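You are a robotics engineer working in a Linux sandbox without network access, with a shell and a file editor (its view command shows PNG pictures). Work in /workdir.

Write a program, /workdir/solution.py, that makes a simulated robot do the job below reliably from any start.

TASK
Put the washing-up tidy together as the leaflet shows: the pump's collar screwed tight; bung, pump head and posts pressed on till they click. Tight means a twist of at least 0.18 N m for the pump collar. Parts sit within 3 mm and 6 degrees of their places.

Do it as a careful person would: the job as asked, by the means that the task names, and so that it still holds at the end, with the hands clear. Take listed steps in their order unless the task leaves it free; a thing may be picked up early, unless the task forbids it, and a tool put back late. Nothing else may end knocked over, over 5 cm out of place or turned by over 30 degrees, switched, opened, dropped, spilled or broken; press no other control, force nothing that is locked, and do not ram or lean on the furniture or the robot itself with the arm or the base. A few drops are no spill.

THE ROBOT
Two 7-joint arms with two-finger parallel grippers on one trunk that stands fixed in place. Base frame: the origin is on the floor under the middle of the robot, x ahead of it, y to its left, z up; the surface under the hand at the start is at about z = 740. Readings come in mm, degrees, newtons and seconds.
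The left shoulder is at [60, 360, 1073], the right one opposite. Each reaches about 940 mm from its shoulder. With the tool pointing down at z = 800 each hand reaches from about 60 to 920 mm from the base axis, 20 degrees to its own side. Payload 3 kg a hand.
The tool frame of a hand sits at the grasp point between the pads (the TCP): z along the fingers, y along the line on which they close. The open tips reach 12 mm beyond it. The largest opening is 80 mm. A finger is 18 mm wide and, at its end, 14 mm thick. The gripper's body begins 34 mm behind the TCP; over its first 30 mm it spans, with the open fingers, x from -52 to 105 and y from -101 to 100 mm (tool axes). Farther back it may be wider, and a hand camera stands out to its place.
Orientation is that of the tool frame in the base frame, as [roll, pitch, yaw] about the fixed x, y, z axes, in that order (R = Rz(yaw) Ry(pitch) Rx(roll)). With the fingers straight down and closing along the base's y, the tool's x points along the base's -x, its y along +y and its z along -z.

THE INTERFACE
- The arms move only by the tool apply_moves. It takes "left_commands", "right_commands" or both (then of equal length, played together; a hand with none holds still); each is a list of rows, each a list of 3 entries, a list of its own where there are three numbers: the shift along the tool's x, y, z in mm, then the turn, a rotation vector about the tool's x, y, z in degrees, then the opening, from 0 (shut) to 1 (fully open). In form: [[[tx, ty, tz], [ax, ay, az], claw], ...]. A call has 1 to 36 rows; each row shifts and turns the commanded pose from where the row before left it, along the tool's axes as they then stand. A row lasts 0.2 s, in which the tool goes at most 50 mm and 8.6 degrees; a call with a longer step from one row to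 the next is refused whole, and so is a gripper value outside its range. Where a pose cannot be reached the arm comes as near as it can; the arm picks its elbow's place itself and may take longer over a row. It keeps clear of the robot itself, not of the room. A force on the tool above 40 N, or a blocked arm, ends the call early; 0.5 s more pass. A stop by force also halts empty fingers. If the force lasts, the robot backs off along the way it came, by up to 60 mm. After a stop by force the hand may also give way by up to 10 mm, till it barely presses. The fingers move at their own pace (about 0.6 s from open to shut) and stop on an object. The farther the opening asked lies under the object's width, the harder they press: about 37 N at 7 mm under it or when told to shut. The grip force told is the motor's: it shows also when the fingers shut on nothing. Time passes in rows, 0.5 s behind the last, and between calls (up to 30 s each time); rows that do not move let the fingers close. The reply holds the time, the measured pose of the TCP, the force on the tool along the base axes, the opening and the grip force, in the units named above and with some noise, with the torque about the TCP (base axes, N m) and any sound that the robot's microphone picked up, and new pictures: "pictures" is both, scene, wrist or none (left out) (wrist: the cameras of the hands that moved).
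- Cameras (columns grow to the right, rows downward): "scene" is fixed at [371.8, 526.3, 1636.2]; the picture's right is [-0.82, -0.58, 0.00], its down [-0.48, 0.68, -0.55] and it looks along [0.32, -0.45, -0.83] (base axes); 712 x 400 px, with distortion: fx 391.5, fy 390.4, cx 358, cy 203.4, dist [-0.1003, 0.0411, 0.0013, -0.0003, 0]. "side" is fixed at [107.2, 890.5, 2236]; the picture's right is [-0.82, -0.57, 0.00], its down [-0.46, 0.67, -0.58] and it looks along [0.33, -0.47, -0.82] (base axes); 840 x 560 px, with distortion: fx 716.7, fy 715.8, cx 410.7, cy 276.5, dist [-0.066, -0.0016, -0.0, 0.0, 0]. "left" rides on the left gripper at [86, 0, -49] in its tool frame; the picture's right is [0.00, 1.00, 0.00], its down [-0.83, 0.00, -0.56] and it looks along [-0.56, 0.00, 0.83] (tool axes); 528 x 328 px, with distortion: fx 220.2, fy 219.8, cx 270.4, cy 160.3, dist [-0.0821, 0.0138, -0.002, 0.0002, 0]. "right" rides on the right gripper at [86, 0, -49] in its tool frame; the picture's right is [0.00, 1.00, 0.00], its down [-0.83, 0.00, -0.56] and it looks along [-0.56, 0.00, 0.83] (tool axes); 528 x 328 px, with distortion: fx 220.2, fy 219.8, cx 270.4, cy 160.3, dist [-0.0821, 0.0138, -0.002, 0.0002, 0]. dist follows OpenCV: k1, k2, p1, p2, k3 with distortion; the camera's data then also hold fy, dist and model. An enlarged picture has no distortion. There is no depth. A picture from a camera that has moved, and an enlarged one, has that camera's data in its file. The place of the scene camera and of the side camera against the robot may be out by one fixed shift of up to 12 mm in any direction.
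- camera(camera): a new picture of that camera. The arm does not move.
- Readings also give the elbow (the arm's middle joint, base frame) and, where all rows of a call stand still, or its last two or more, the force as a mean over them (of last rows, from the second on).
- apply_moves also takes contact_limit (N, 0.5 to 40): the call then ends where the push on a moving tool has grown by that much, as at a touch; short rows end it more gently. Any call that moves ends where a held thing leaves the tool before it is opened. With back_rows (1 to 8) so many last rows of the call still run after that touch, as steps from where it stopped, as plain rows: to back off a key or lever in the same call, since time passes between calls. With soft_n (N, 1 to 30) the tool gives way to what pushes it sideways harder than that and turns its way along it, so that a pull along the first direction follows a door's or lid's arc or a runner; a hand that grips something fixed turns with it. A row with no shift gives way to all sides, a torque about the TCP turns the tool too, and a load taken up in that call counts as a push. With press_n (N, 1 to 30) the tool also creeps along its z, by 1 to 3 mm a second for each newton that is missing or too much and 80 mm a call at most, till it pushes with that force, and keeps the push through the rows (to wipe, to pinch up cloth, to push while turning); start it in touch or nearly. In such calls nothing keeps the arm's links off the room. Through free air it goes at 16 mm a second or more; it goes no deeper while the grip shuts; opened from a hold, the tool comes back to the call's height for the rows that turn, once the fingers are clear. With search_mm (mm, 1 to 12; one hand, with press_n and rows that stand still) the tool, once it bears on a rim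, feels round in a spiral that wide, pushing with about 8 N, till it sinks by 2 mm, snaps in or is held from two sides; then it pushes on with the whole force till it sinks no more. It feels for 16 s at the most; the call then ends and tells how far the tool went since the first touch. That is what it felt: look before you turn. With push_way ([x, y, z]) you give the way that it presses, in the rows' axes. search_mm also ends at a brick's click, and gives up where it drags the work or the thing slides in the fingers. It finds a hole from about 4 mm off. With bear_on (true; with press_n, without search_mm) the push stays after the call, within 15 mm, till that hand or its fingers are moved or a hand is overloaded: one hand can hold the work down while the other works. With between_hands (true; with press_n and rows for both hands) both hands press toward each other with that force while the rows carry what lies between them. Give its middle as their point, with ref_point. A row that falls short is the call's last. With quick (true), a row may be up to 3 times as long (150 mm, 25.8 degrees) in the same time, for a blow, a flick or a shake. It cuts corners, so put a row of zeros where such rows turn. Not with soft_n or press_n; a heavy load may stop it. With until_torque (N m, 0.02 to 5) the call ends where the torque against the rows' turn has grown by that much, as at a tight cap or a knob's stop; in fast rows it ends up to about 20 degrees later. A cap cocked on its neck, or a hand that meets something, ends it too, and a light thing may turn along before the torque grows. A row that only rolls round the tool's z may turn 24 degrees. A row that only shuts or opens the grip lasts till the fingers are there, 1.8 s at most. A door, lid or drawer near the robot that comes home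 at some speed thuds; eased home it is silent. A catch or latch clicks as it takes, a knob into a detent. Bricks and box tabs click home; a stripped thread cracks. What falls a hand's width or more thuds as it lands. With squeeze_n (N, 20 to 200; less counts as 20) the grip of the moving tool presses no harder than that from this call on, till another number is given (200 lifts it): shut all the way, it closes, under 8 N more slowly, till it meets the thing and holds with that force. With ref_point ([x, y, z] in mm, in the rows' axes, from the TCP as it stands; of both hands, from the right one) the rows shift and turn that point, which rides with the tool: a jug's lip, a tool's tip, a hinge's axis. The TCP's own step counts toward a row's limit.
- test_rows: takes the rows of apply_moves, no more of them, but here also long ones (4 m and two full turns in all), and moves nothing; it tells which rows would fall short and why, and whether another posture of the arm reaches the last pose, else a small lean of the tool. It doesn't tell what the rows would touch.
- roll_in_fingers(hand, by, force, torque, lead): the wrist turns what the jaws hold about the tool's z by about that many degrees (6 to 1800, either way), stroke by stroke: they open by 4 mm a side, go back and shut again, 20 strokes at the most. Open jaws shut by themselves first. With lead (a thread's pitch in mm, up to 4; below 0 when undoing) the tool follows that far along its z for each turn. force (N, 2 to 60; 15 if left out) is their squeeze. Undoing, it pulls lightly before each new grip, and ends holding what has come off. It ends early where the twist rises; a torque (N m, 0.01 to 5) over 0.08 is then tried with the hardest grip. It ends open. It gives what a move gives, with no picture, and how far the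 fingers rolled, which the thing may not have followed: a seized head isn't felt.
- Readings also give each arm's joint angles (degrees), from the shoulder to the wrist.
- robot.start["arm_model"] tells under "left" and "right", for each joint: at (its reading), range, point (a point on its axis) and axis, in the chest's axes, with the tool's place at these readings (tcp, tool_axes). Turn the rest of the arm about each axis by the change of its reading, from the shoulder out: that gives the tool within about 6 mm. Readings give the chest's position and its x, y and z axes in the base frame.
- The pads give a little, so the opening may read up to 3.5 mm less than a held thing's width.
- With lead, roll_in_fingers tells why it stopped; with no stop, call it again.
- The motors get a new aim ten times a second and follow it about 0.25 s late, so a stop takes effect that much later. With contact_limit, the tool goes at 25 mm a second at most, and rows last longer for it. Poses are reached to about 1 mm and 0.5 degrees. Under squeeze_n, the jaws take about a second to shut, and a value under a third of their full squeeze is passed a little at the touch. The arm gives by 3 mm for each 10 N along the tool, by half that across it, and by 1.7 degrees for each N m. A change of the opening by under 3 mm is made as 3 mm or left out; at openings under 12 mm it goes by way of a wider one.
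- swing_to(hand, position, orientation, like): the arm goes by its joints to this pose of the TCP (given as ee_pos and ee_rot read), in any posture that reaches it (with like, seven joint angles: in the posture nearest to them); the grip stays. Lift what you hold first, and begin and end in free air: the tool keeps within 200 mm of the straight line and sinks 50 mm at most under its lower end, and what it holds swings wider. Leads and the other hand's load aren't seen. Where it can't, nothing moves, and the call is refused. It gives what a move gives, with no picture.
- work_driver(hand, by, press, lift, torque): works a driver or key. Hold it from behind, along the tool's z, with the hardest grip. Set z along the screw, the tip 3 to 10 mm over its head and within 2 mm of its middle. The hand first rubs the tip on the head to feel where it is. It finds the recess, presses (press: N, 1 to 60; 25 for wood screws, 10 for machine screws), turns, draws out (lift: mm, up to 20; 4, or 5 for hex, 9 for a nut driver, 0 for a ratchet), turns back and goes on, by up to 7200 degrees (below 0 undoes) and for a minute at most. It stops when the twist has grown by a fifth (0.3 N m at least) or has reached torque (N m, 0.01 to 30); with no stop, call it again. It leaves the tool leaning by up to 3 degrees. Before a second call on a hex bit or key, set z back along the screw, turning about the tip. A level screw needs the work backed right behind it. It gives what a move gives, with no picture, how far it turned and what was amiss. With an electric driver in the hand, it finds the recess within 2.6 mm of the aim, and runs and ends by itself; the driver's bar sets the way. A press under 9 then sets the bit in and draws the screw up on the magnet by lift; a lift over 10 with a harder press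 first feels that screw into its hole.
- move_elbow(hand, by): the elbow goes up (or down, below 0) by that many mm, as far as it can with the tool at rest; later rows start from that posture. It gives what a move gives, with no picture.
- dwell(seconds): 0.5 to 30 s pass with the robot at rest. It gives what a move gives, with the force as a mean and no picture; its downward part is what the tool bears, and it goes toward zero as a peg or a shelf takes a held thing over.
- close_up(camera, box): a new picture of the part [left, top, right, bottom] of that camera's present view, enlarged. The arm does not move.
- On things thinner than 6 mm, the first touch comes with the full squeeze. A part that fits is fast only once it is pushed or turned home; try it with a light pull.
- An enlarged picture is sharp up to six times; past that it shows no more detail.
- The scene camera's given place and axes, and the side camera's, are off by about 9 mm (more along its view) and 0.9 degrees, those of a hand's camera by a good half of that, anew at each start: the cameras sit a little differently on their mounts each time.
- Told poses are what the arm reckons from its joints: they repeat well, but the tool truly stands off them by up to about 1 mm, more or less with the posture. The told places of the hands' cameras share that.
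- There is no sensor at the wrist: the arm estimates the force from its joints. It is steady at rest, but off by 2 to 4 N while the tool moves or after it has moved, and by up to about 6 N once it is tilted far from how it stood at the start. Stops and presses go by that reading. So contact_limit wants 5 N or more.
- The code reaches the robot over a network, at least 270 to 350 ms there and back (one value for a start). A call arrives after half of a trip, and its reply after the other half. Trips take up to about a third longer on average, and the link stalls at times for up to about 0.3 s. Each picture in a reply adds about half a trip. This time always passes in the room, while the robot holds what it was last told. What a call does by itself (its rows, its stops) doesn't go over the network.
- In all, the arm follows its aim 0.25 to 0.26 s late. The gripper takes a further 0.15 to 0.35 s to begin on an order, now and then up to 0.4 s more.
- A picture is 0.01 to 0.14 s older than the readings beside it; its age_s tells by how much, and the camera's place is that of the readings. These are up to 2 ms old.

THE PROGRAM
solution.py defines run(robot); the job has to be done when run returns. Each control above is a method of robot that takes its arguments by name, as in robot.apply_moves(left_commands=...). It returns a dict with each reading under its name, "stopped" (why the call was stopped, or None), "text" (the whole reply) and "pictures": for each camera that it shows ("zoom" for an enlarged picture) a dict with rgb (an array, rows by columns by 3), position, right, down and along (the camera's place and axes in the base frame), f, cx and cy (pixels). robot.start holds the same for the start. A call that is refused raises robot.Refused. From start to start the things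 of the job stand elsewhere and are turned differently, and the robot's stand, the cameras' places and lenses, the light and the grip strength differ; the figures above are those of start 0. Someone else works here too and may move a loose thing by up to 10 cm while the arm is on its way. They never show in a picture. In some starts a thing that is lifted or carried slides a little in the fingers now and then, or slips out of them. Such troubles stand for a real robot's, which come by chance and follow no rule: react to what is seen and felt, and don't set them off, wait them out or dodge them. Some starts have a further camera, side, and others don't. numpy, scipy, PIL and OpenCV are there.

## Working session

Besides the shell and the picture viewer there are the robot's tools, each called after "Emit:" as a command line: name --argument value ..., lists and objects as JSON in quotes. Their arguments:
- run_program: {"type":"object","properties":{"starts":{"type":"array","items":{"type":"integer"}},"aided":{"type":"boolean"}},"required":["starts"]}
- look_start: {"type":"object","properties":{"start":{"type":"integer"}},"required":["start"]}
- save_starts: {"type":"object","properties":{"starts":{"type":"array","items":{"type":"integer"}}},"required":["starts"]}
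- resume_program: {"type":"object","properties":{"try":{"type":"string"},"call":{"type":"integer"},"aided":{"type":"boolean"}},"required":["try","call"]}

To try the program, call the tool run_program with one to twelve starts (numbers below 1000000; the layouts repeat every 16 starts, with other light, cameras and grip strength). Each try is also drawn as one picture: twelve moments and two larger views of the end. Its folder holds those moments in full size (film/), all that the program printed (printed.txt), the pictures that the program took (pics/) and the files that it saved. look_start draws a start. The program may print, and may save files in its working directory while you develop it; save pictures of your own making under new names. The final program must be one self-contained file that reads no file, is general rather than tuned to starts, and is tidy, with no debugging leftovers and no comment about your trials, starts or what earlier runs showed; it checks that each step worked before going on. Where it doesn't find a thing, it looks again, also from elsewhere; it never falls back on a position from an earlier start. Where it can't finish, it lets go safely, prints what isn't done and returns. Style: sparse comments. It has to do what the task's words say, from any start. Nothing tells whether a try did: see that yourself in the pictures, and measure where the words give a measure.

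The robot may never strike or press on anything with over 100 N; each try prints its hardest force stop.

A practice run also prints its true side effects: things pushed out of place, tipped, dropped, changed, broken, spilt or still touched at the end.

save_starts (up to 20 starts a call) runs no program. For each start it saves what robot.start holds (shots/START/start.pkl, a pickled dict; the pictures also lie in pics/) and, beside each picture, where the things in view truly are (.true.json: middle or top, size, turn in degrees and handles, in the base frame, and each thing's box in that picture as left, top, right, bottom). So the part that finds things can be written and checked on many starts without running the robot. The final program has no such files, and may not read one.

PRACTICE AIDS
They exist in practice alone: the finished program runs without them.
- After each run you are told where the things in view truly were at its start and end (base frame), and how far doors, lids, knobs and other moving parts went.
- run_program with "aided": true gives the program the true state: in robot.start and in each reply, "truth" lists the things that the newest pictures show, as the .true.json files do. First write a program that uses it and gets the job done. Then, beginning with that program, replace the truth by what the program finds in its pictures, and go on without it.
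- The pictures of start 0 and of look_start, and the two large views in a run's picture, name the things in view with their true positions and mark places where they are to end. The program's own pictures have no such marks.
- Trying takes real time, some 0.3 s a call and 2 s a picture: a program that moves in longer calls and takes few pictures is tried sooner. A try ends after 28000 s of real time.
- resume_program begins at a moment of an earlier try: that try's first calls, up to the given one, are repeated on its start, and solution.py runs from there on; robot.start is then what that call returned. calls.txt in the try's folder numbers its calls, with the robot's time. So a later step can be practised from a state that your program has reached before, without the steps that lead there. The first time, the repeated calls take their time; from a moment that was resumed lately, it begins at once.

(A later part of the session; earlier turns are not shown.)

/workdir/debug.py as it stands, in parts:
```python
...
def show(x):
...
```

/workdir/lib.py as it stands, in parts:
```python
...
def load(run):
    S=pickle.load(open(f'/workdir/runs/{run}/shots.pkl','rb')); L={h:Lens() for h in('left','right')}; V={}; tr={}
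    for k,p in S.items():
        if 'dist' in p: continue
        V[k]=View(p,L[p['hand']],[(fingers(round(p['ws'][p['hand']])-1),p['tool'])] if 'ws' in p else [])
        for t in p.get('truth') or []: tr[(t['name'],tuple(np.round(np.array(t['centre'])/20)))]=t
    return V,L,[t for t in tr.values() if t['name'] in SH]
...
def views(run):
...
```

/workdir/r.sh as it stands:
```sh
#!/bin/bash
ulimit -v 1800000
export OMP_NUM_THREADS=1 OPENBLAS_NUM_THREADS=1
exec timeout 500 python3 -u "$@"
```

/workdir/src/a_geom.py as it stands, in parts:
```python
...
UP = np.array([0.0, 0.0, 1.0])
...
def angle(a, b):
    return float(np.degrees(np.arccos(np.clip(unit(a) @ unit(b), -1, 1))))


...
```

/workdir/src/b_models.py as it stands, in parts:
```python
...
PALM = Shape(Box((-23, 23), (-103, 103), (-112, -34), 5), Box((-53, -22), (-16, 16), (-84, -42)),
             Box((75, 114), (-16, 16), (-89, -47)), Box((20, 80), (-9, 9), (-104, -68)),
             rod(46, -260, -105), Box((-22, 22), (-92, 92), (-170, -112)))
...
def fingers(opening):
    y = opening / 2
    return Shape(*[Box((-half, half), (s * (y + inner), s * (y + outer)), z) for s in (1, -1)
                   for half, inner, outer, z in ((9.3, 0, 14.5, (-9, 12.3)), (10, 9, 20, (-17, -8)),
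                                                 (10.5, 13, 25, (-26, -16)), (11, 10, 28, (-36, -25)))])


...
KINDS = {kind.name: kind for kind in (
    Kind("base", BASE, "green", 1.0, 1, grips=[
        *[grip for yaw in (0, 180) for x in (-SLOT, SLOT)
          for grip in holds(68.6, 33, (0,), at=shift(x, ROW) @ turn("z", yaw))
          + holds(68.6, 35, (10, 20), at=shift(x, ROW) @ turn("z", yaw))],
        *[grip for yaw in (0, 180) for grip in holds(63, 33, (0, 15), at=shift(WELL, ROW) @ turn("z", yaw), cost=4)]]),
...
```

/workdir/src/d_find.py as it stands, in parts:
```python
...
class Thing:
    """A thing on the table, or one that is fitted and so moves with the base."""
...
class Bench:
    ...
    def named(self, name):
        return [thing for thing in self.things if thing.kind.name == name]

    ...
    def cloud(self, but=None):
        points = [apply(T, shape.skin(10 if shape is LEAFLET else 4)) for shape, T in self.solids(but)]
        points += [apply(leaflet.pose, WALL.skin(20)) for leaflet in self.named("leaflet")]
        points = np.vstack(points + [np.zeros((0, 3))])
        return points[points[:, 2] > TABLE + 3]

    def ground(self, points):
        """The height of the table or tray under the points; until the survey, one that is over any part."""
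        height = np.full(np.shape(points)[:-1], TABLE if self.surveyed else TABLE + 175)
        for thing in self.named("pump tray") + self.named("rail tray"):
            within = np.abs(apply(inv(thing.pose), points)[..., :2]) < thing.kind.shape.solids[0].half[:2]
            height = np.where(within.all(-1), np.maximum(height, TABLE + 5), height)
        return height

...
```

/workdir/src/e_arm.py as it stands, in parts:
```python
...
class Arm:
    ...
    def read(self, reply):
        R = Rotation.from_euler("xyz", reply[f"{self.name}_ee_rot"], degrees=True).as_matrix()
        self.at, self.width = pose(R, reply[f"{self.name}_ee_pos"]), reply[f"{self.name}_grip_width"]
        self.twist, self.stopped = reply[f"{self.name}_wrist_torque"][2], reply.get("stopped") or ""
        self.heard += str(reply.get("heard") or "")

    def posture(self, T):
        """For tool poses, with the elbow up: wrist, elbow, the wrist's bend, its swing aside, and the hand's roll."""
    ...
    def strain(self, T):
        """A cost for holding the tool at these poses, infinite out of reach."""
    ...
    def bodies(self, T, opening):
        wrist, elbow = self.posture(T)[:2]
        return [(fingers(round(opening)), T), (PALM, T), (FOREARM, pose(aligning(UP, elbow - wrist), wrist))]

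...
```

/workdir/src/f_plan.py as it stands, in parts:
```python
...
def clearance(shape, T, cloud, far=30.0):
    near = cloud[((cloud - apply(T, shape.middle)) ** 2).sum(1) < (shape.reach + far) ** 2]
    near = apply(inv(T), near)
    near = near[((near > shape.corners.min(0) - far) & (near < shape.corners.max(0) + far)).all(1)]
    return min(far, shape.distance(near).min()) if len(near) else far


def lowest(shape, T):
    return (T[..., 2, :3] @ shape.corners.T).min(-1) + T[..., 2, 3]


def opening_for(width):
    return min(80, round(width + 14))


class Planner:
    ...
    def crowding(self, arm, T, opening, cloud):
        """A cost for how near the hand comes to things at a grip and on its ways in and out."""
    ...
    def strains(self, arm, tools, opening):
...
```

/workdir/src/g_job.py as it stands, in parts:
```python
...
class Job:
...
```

```bash
cd /workdir; grep -n "screw" -A32 runs/015_start24/log.txt | grep -E "twist|roll" | cut -c1-150; sed -n '/fit_part 8/,$p' runs/015_start24/log.txt | cut -c1-190 | grep -v "bring\|apply 9"
```

```text
146- 243  419       ~ roll_  [501.2 -87.  862.4] F [0.1, 0.8, -0.6] T -0.08 w 54.6  360.0 
147- 249  455       ~ roll_  [501.4 -86.9 859.2] F [1.2, -1.0, 0.6] T -0.09 w 54.6  360.0 
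148- 255  491       ~ roll_  [501.2 -86.6 856.2] F [0.6, 1.0, -0.5] T -0.15 w 54.6  360.0 
149- 261  511       ~ roll_  [501.2 -86.5 856.5] F [0.1, 0.5, 0.8] T -0.14 w 54.6  11.0 the twist at the wrist rose to the torque asked for
150- 267  519       twist -0.19 -90.0 [1.1, 2.0, -0.7]
151- 268  520       twist 0.18 -91.4 [0.2, -0.3, -1.1]
 375  717 fit_part 8
 375  717   fetch post
 375  717     fitting = (Move(1.8 right w13 <722.4 -408.4 884.0 t0.1 y-172.5> -> <447.6 -102.7 754.5 t0.0 y90.0>) True)  [2s]
 375  717       TROUBLE the post lies where neither hand can take it
 375  717     pick post<722.5 -408.3 745.0 t0.1 y7.5> Move(1.8 right w13 <722.4 -408.4 884.0 t0.1 y-172.5> -> <447.6 -102.7 754.5 t0.0 y90.0>)
 378  725         refit post 0.84/0.70 moved [ 0.2  0.1  0.  -0.   0.   0. ]
 378  725       sight = True post<722.7 -408.2 745.0 t0.0 y7.5> truth-est [-0.6 -0.8  0.5] tilt 0 dyaw 0.5 
 386  737     pick = None w 12.3 
 386  737   fetch = right  [3s]
 386  737   insert right post
 389  744     inspect = v74 post<448.4 -102.1 777.0 t0.0 y89.8> held [ 0.2 -0.5  0.4 -0.1 -0.   0. ] m 0.89 truth-est [-0.4  0.1  0.5] tilt 0 dyaw 0.2 
 389  744       refit base 0.71/0.39 moved [-0.1  0.1  0.   0.   0.   0. ]
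 389  744     sight = True base<489.5 2.2 740.0 t0.0 y90.0> truth-est [-0.5 -0.2 -0.5] tilt 0 dyaw -0.0 
 391  748     ~ apply 8 [ 447.4 -103.5  907.4] F [0.5, 1.4, 0.4] T 0.1 w 12.3   
 396  755     ~ apply 11 [ 447.9 -102.7  893.1] F [1.3, 0.2, 2.4] T -0.05 w 12.3   stopped in row 10 (right hand): the force on the tool changed by as mu
 396  755   press right 8 28
 397  758     ~ apply 28 [ 447.3 -103.2  891.8] F [-0.8, -0.3, 2.5] T -0.09 w 12.3 snap  stopped in row 11 (right hand): the force on the tool changed by as mu
 397  758   press = True  
 399  762   secure 8
 400  762     height = -1.23 post<447.7 -102.8 753.3 t0.1 y89.8> m 0.95 truth-est [-0.6 -0.1  1.2] tilt 0 dyaw 0.2 
 400  762 fit_part = True  [5s]
 400  762 fit_part 9
 400  762   fetch post
 400  762       TROUBLE the post lies where neither hand can take it
 400  762     TROUBLE the post lies where neither hand can take it
 400  762 seek post<819.9 -77.0 749.2 t89.9 y-0.3>
 405  772   TROUBLE no camera can look at [ 820. -159.  740.]
 405  772   search = (1.01 <871.8 -21.5 747.5 t89.6 y90.2>) post 
 405  772 fit_part 9
 405  772   fetch post
 405  772       TROUBLE the post lies where neither hand can take it
 405  772     TROUBLE the post lies where neither hand can take it
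 405  772 seek post<871.8 -21.5 747.5 t89.6 y90.2>
 408  777   TROUBLE no camera can look at [953. -21. 740.]
 408  777   search = (1.13 <1077.2 -83.4 749.8 t89.9 y-103.8>) post 
 408  777 fit_part 9
 408  777   fetch post
 408  777       TROUBLE the post lies where neither hand can take it
 408  777     TROUBLE the post lies where neither hand can take it
 408  777 seek post<1077.2 -83.4 749.8 t89.9 y-103.8>
 408  777   TROUBLE no camera can look at [998. -64. 740.]
 408  777   TROUBLE no camera can look at [998. -64. 740.]
 408  777   survey
 444  806     search = (1.03 <490.0 2.2 740.0 t0.0 y89.9>) base [7s]
 444  806     refit leaflet 0.91/0.70 moved [ 1.8  1.3  0.  -0.  -0.   0. ]
 444  806     search = (0.99 <639.5 302.5 740.0 t0.0 y-91.9>) pump tray [4s]
 444  806     search = (0.96 <625.1 -393.9 740.0 t0.0 y-82.2>) rail tray [4s]
 444  806     search = (1.08 <730.5 -463.2 745.0 t0.0 y7.5>) post [6s]
 444  806     search = (1.10 <466.5 -253.2 740.4 t1.3 y17.6>) bar [2s]
 444  806   survey = None 
            base<490.0 2.2 740.0 t0.0 y89.9>
            bung<501.8 2.2 753.6 t0.0 y-90.2>
            flask<501.8 -86.2 752.2 t0.1 y-0.7>
            tube<501.9 -86.1 766.4 t0.2 y-30.0>
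            collar<501.9 -85.9 837.8 t0.0 y-150.2>
            head<501.8 -86.3 871.9 t0.1 y90.9>
            divider<502.0 -22.8 754.7 t0.5 y90.0>
            divider<502.1 27.2 754.7 t0.7 y-90.2>
            cup<502.2 90.5 752.6 t0.2 y30.0>
            post<448.0 -102.7 753.3 t0.1 y89.7>
            leaflet<917.3 -224.8 740.0 t0.0 y-90.0>
            pump tray<639.5 302.5 740.0 t0.0 y-91.9>
            rail tray<625.1 -393.9 740.0 t0.0 y-82.2>
            post<730.5 -463.2 745.0 t0.0 y7.5>
            bar<466.5 -253.2 740.4 t1.3 y17.6>
            [ 1.5  4.5 -5.8  0.3  0.3 -0.1] [ 0.7  0.9 -1.8  0.6  0.1  0. ] [25s]
 444  806 fit_part 9
 444  806   fetch post
 444  806     fitting = (Move(2.1 right w13 <730.5 -463.2 884.0 t0.0 y-157.5> -> <448.3 107.3 754.5 t0.0 y74.9>) True)  
 444  806     pick post<730.5 -463.2 745.0 t0.0 y7.5> Move(2.1 right w13 <730.5 -463.2 884.0 t0.0 y-157.5> -> <448.3 107.3 754.5 t0.0 y74.9>)
 447  836         refit post 0.84/0.64 moved [-0.2  0.3  0.  -0.  -0.  -0. ]
 447  836       sight = True post<730.3 -462.9 745.0 t0.0 y7.5> truth-est [-0.3 -0.2  0.5] tilt 0 dyaw 0.5 
 455  849     pick = None w 12.0 
 455  849   fetch = right  [2s]
 455  849   insert right post
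 459  860     inspect = v103 post<449.1 107.9 779.1 t0.1 y74.6> held [ 0.1 -0.7  0.3 -0.1  0.  -0. ] m 0.73 truth-est [-0.2 -1.   0.4] tilt 0 dyaw 0.4 
 459  860       refit base 0.85/0.65 moved [0.1 0.1 0.  0.  0.  0.1]
 459  860     sight = True base<489.9 2.3 740.0 t0.0 y90.0> truth-est [-0.9 -0.3 -0.5] tilt 0 dyaw 0.0 
 461  863     ~ apply 8 [448.2 106.8 907.9] F [-0.9, -0.1, 0.3] T 0.14 w 12.0   
 466  870     ~ apply 11 [448.1 107.6 892.9] F [1.5, -0.5, 5.8] T 0.12 w 12.0   
 466  870   press right 8 28
 467  873     ~ apply 28 [447.7 108.7 885. ] F [-3.9, -3.0, 26.7] T -0.05 w 12.0 snap  
 468  875   press = True  
 470  879   secure 9
 471  879     height = -1.18 post<448.1 107.2 753.3 t0.1 y74.6> m 0.95 truth-est [-0.1 -0.2  1.2] tilt 0 dyaw 0.4 
 471  879 fit_part = True  [4s]
 471  879 fit_part 10
 471  879   fetch bar
 471  879     fitting = (Move(2.7 right w18 <466.3 -252.9 756.9 t10.0 y-162.6> -> <447.9 2.3 903.0 t0.0 y90.0>) True)  
 471  879     pick bar<466.5 -253.2 740.4 t1.3 y17.6> Move(2.7 right w18 <466.3 -252.9 756.9 t10.0 y-162.6> -> <447.9 2.3 903.0 t0.0 y90.0>)
 474  886         refit bar 0.97/0.72 moved [-1.5  0.5  0.   0.   0.   0. ]
 474  886       sight = True bar<464.9 -253.2 740.4 t1.3 y17.6> truth-est [ 1.2  0.1 -0.4] tilt 0 dyaw 0.4 
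 482  899     pick = None w 17.1 
 482  899   fetch = right  
 482  899   insert right bar
 485  908     inspect = v106 bar<448.3 2.3 928.9 t0.3 y89.7> held [ 0.  -0.2 -0.3 -0.  -0.1 -0.1] m 0.80 truth-est [-0.2  1.7  0.1] tilt 1 dyaw 0.3 
 485  908       refit base 0.62/0.41 moved [ 1.2 -0.2  0.   0.   0.  -0.5]
 485  908     sight = True base<490.1 3.5 740.0 t0.0 y89.5> truth-est [-1.1 -1.5 -0.5] tilt 0 dyaw 0.5 
 487  911     ~ apply 8 [447.6   5.  937.8] F [1.9, -0.8, 0.2] T 0.13 w 17.1   
 492  916     ~ apply 11 [448.1   5.5 933.9] F [0.6, 1.4, 1.9] T 0.25 w 17.1   stopped in row 5 (right hand): the force on the tool changed by as muc
 494  918     inspect = v107 bar<448.7 3.7 920.1 t0.2 y89.3> held [ 0.  -0.4 -0.7 -0.  -0.1 -0.1] m 0.80 truth-est [-0.7  1.3 -0.1] tilt 1 dyaw -0.3 
 494  918       refit base 0.34/0.37 moved [1.6 1.1 0.  0.  0.  1.1]
 494  918     sight = False base<490.1 3.5 740.0 t0.0 y89.5> truth-est [-1.1 -1.5 -0.5] tilt 0 dyaw 0.5 
 494  918     TROUBLE the base is not where it was
 494  918 seek base<490.1 3.5 740.0 t0.0 y89.5>
 502  935   search = (1.05 <488.9 1.8 740.0 t0.0 y90.0>) base 
 502  935 fit_part 10
 502  935   insert right bar
 503  935       test_rows right hand would fall short: row 13, 14, 15, 16, 17, 18, 19, 20, 21, 22, 23, 24, 25, 26, 27, 28, 29, 30, 31, 32 (row 13: the arm would meet the other arm; short by 
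 503  935       TROUBLE the bar cannot be put down as it is held
 503  935 fit_part 10
 503  935   fetch bar
 503  935     set_down right (<690.0 45.0 740.0 t0.0 y0.0> <690.0 45.0 740.0 t0.0 y30.0> <690.0 45.0 740.0 t0.0 y60.0> <690.0 45.0 740.0 t0.0 y90.0>)
 506  945       inspect = v110 bar<689.0 45.7 762.8 t0.8 y150.2> held [-0.2 -0.2 -2.1  0.   0.4  0.1] m 0.79 truth-est [-0.9  0.2  2.2] tilt 1 dyaw -0.2 
 508  950       ~ apply 6.5 [689.4  45.6 756.7] F [-0.1, 0.1, 1.0] T 0.1 w 17.1   stopped in row 9 (right hand): the force on the tool changed by as muc
 511  954         refit bar 0.96/0.56 moved [-0.7 -0.  -0.   0.   0.  -0.2]
 511  954       sight = True bar<691.0 44.9 740.5 t0.3 y150.1> truth-est [-2.   1.1 -0.5] tilt 0 dyaw -0.1 
 511  954     fitting = (Move(1.7 left w18 <691.0 44.9 754.2 t0.3 y150.1> -> <446.9 1.8 903.0 t0.0 y90.0>) True)  
 511  954     pick bar<691.0 44.9 740.5 t0.3 y150.1> Move(1.7 left w18 <691.0 44.9 754.2 t0.3 y150.1> -> <446.9 1.8 903.0 t0.0 y90.0>)
 516  966         refit bar 0.94/0.61 moved [ 3.7  0.1 -0.  -0.  -0.   0. ]
 516  966       sight = True bar<687.7 46.7 740.5 t0.2 y150.1> truth-est [ 1.3 -0.7 -0.5] tilt 0 dyaw -0.1 
 524  979     pick = None w 17.1 
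 524  979   fetch = left  
 524  979   insert left bar
 527  985     inspect = v113 bar<447.4 2.0 928.7 t0.1 y90.1> held [ 0.  -0.3 -0.9 -0.   0.1  0. ] m 0.74 truth-est [-0.5 -1.   0.3] tilt 0 dyaw -0.1 
 527  985       refit base 0.83/0.61 moved [-0.  -0.5  0.   0.   0.  -0.1]
 527  985     sight = True base<489.3 1.8 740.0 t0.0 y89.9> truth-est [-0.3  0.2 -0.5] tilt 0 dyaw 0.1 
 529  988     ~ apply 8 [447.4   1.2 933.9] F [1.3, 0.3, -0.1] T 0.21 w 17.1   
 534  995     ~ apply 11 [446.7   1.9 915.2] F [0.8, 5.3, 8.3] T 0.07 w 17.1   
 536  999   secure 10
 537  999     height = -1.34 bar<446.9 1.8 901.7 t0.1 y89.9> m 0.93 truth-est [ 0.1 -0.8  0.3] tilt 0 dyaw 0.1 
 537  999 fit_part = True  [3s]
 539 1004 cpu 109
```

```bash
cd /workdir && for s in 16 17 19 20; do echo == $s; sed -n '1,/fit_part 0/p' runs/015_start$s/log.txt | cut -c1-170 | grep -v "search =\|bring\|refit\|~\|^    *[a-z ]*<.*>$" | head -24; grep "search.*bung" runs/015_start$s/log.txt | head -4; done
```

```text
== 16
   0    0 survey
  38   31   calibrate <735.9 72.5 740.0 t0.0 y-175.5> (320) 14
  58   69   calibrate = <735.5 62.7 740.0 t0.0 y-176.0>  [2s]
  58   69 survey = None 
            [-6.7  2.8 -1.8  0.2 -0.2  0.5] [ 2.2  3.   2.6  0.1  0.1 -0.2] [33s]
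  58   69 centre_base
  58   69 recalibrate
  58   69   calibrate <735.5 62.7 740.0 t0.0 y-176.0> (175 300) 5
  58   69     TROUBLE no camera can look at [735.  63. 740.]
  63  114     TROUBLE no camera can look at [735.  63. 740.]
  63  114     TROUBLE no camera can look at [735.  63. 740.]
  63  114     TROUBLE no camera can look at [735.  63. 740.]
  63  114     TROUBLE no camera can look at [735.  63. 740.]
  63  114     TROUBLE no camera can look at [735.  63. 740.]
  63  114     TROUBLE no camera can look at [735.  63. 740.]
  63  114     TROUBLE no camera can look at [735.  63. 740.]
  63  114     TROUBLE no camera can look at [735.  63. 740.]
  63  114     TROUBLE no camera can look at [735.  63. 740.]
  68  128   calibrate = <740.6 60.5 740.0 t0.0 y-175.8>  
  68  128 recalibrate = None [-1.93, 2.77, -0.88, -0.05, -0.15, 0.38] [-1.88, 0.97, 1.11, -0.05, -0.07, -0.24]truth-est [-5.6  0.5 -0.5] tilt 0 dyaw -0.2 
  68  128 fit_part 0
  58   69   search = (0.98 <786.2 406.8 755.0 t83.7 y-86.8>) bung 
  76  148   search = (0 None) bung 
 112  180     search = (0.85 <791.3 411.1 750.1 t83.3 y-91.7>) bung 
 118  221   search = (0 None) bung 
== 17
   0    0 survey
  38   32   calibrate <715.5 32.8 740.0 t0.0 y80.5> (320) 14
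  58   72   calibrate = <710.1 36.0 740.0 t0.0 y80.7>  [2s]
  58   72 survey = None 
            [ 1.5 -3.4  4.   0.1  0.   0. ] [ 2.2 -0.6 -0.6  0.5  0.  -0.1] [31s]
  58   72 centre_base
  58   72   pick base<710.1 36.0 740.0 t0.0 y80.7> Move(0.7 right w69 <717.9 9.4 775.0 t10.0 y-99.3> -> <550.0 60.0 740.0 t0.0 y135.0>)
  61  100     sight = True base<710.1 35.6 740.0 t0.0 y80.8> truth-est [-0.1 -0.6 -0.5] tilt 0 dyaw 0.2 
  69  114   pick = None w 69.0 
  69  114   set_down right (<550.0 60.0 740.0 t0.0 y135.0>)
  72  118     inspect = v32 base<550.7 60.3 764.0 t0.4 y134.7> held [ 0.2 -0.  -0.2  0.  -0.2  0.1] m 0.75 truth-est [-0.7 -0.2  0.5] tilt 0 dyaw 0.3 
  77  127     sight = True base<550.8 59.7 740.0 t0.0 y135.2> truth-est [ 0.2 -0.7 -0.5] tilt 0 dyaw -0.2 
  77  127 recalibrate
  77  127   calibrate <550.8 59.7 740.0 t0.0 y135.2> (175 300) 5
 117  186   calibrate = <550.6 59.8 740.0 t0.0 y135.1>  [4s]
 117  186 recalibrate = None [0.77, -4.48, 4.28, -0.15, 0.18, -0.02] [2.76, 0.32, -0.44, 0.7, -0.1, -0.14]truth-est [ 0.4 -0.8 -0.5] tilt 0 dyaw -0.1 [4s]
 117  186 fit_part 0
  58   72   search = (0.96 <690.2 335.3 755.1 t83.3 y161.6>) bung 
 125  204   search = (0.91 <690.0 336.1 755.1 t83.6 y158.9>) bung 
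 131  216   search = (0.93 <690.0 336.1 755.0 t84.0 y159.6>) bung 
 137  228   search = (0.92 <689.5 336.2 755.1 t83.6 y157.6>) bung 
== 19
   0    0 survey
  38   33   calibrate <698.4 -3.3 740.0 t0.0 y-131.9> (320) 14
  58   73   calibrate = <699.2 1.6 740.0 t0.0 y-131.1>  
  58   73 survey = None 
            [ 2.   3.5 -3.5 -0.6 -0.1  0.2] [ 2.4  1.2  3.2 -0.2  0.5 -0.2] [37s]
  58   73 centre_base
  58   73 recalibrate
  58   73   calibrate <699.2 1.6 740.0 t0.0 y-131.1> (175 300) 5
  58   73     TROUBLE no camera can look at [699.   2. 740.]
  64  122     TROUBLE no camera can look at [699.   2. 740.]
  64  122     TROUBLE no camera can look at [699.   2. 740.]
  64  122     TROUBLE no camera can look at [699.   2. 740.]
  64  122     TROUBLE no camera can look at [699.   2. 740.]
  64  122     TROUBLE no camera can look at [699.   2. 740.]
  64  122     TROUBLE no camera can look at [699.   2. 740.]
  64  122     TROUBLE no camera can look at [699.   2. 740.]
  64  122     TROUBLE no camera can look at [699.   2. 740.]
  64  122     TROUBLE no camera can look at [699.   2. 740.]
  69  138   calibrate = <700.5 0.5 740.0 t0.0 y-131.1>  
  69  138 recalibrate = None [2.4, 4.46, -3.26, -0.53, -0.0, 0.16] [1.87, 0.82, 2.17, -0.08, 0.38, -0.2]truth-est [-0.5  1.5 -0.5] tilt 0 dyaw 0.1 
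  69  138 fit_part 0
  58   73   search = (1.01 <742.6 233.2 755.0 t83.9 y131.5>) bung 
  77  158   search = (0.93 <742.9 234.2 755.0 t83.8 y132.0>) bung 
  83  171   search = (0.90 <742.2 235.2 755.1 t83.4 y121.6>) bung 
  89  183   search = (0.96 <743.3 234.1 755.0 t83.9 y132.8>) bung 
== 20
   0    0 survey
  38   33   calibrate <601.2 203.1 740.0 t0.0 y51.1> (320) 14
  58   72   calibrate = <604.1 200.2 740.0 t0.0 y51.9>  [2s]
  58   72 survey = None 
            [-1.9  2.4 -6.3 -0.3 -0.2  0. ] [-0.  -1.5  0.8 -0.1  0.2  0.1] [36s]
  58   72 centre_base
  58   72   pick base<604.1 200.2 740.0 t0.0 y51.9> Move(0.9 left w69 <598.1 173.2 775.0 t10.0 y51.9> -> <550.0 140.0 740.0 t0.0 y180.0>)
  63  113     sight = True base<606.1 200.8 740.0 t0.0 y51.8> truth-est [-1.1 -0.8 -0.5] tilt 0 dyaw 0.2 
  71  126   pick = None w 69.2 
  71  126   set_down left (<550.0 140.0 740.0 t0.0 y180.0>)
  74  134     inspect = v32 base<550.0 140.3 763.6 t0.1 y179.8> held [0.7 0.2 0.  0.1 0.  0. ] m 0.79 truth-est [ 0.1 -0.4 -0.1] tilt 0 dyaw 0.2 
  79  143     sight = True base<550.0 140.4 740.0 t0.0 y-179.8> truth-est [ 1.  -0.4 -0.5] tilt 0 dyaw 0.8 
  79  143 recalibrate
  79  143   calibrate <550.0 140.4 740.0 t0.0 y-179.8> (175 300) 5
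 117  193   calibrate = <550.4 139.3 740.0 t0.0 y-179.6>  [4s]
 117  193 recalibrate = None [-3.47, 3.25, -6.44, -0.2, 0.02, -0.25] [0.03, -1.56, 0.47, -0.07, 0.04, -0.16]truth-est [ 0.6  0.7 -0.5] tilt 0 dyaw 0.6 [4s]
 117  193 fit_part 0
  58   72   search = (0 None) bung 
  58   72   search = (0 None) bung [2s]
 155  229       search = (0 None) bung 
 155  229       search = (0 None) bung 
```

```bash
cd /workdir && cat > pl.py <<'EOF'
from lib import *
import types,sys
exec(open('debug.py').read().split('def show')[1].join(['def show','']).split('def err')[0])
def job_at(run,n=-1):
    f=open(glob.glob(f'/workdir/runs/{run}*')[0]+'/views.pkl','rb'); ds=[]
    while True:
        try: d=pickle.load(f); d.pop('jpg'); ds.append(d)
        except EOFError: break
    d=ds[n if n<0 else n-1]
    job=Job(types.SimpleNamespace(start=pickle.load(open('shots/0/start.pkl','rb'))))
    job.bench.things=[Thing(KINDS[k],T) for k,T in d['things']]; job.bench.surveyed=True; job.base=job.bench.named('base')[0]
    return job
def why(job,thing,poses,grips,cloud):
    P=job.planner
    for arm in job.arms:
        for grip,width,cost in grips:
            tools=(np.array(poses)[:,None]@thing.kind.twins@grip).reshape(-1,4,4); op=opening_for(width); st=P.strains(arm,tools,op); s0=arm.strain(tools)
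            if not np.isfinite(s0).any(): continue
            k=np.argmin(np.where(np.isfinite(st),st,1e3+s0)); T=tools[k]; g=job.bench.ground(T[:3,3])
            print(arm.name,'pitch %.0f'%angle(grip[:3,2],-UP),show(T),'strain %.1f/%.1f'%(s0[k],st[k]),'low f %.1f p %.1f w %.0f'%(lowest(fingers(op),T)-g,lowest(PALM,T)-g,arm.posture(T)[0][2]-g),'clear',np.array([clearance(*b,cloud) for b in arm.bodies(T,op)]),'crowd %.1f'%P.crowding(arm,T,op,cloud))
if __name__=='__main__':
    for run in sys.argv[1:]:
        job=job_at(run); b=job.bench.named('bung')[0]; print(run,show(b))
        why(job,b,[b.pose],b.kind.grips,job.bench.cloud())
EOF
./r.sh pl.py 015_start17 015_start18 015_start19
```

```text
Traceback (most recent call last):
  File "/workdir/pl.py", line 23, in <module>
    job=job_at(run); b=job.bench.named('bung')[0]; print(run,show(b))
                       ~~~~~~~~~~~~~~~~~~~~~~~^^^
IndexError: list index out of range
```

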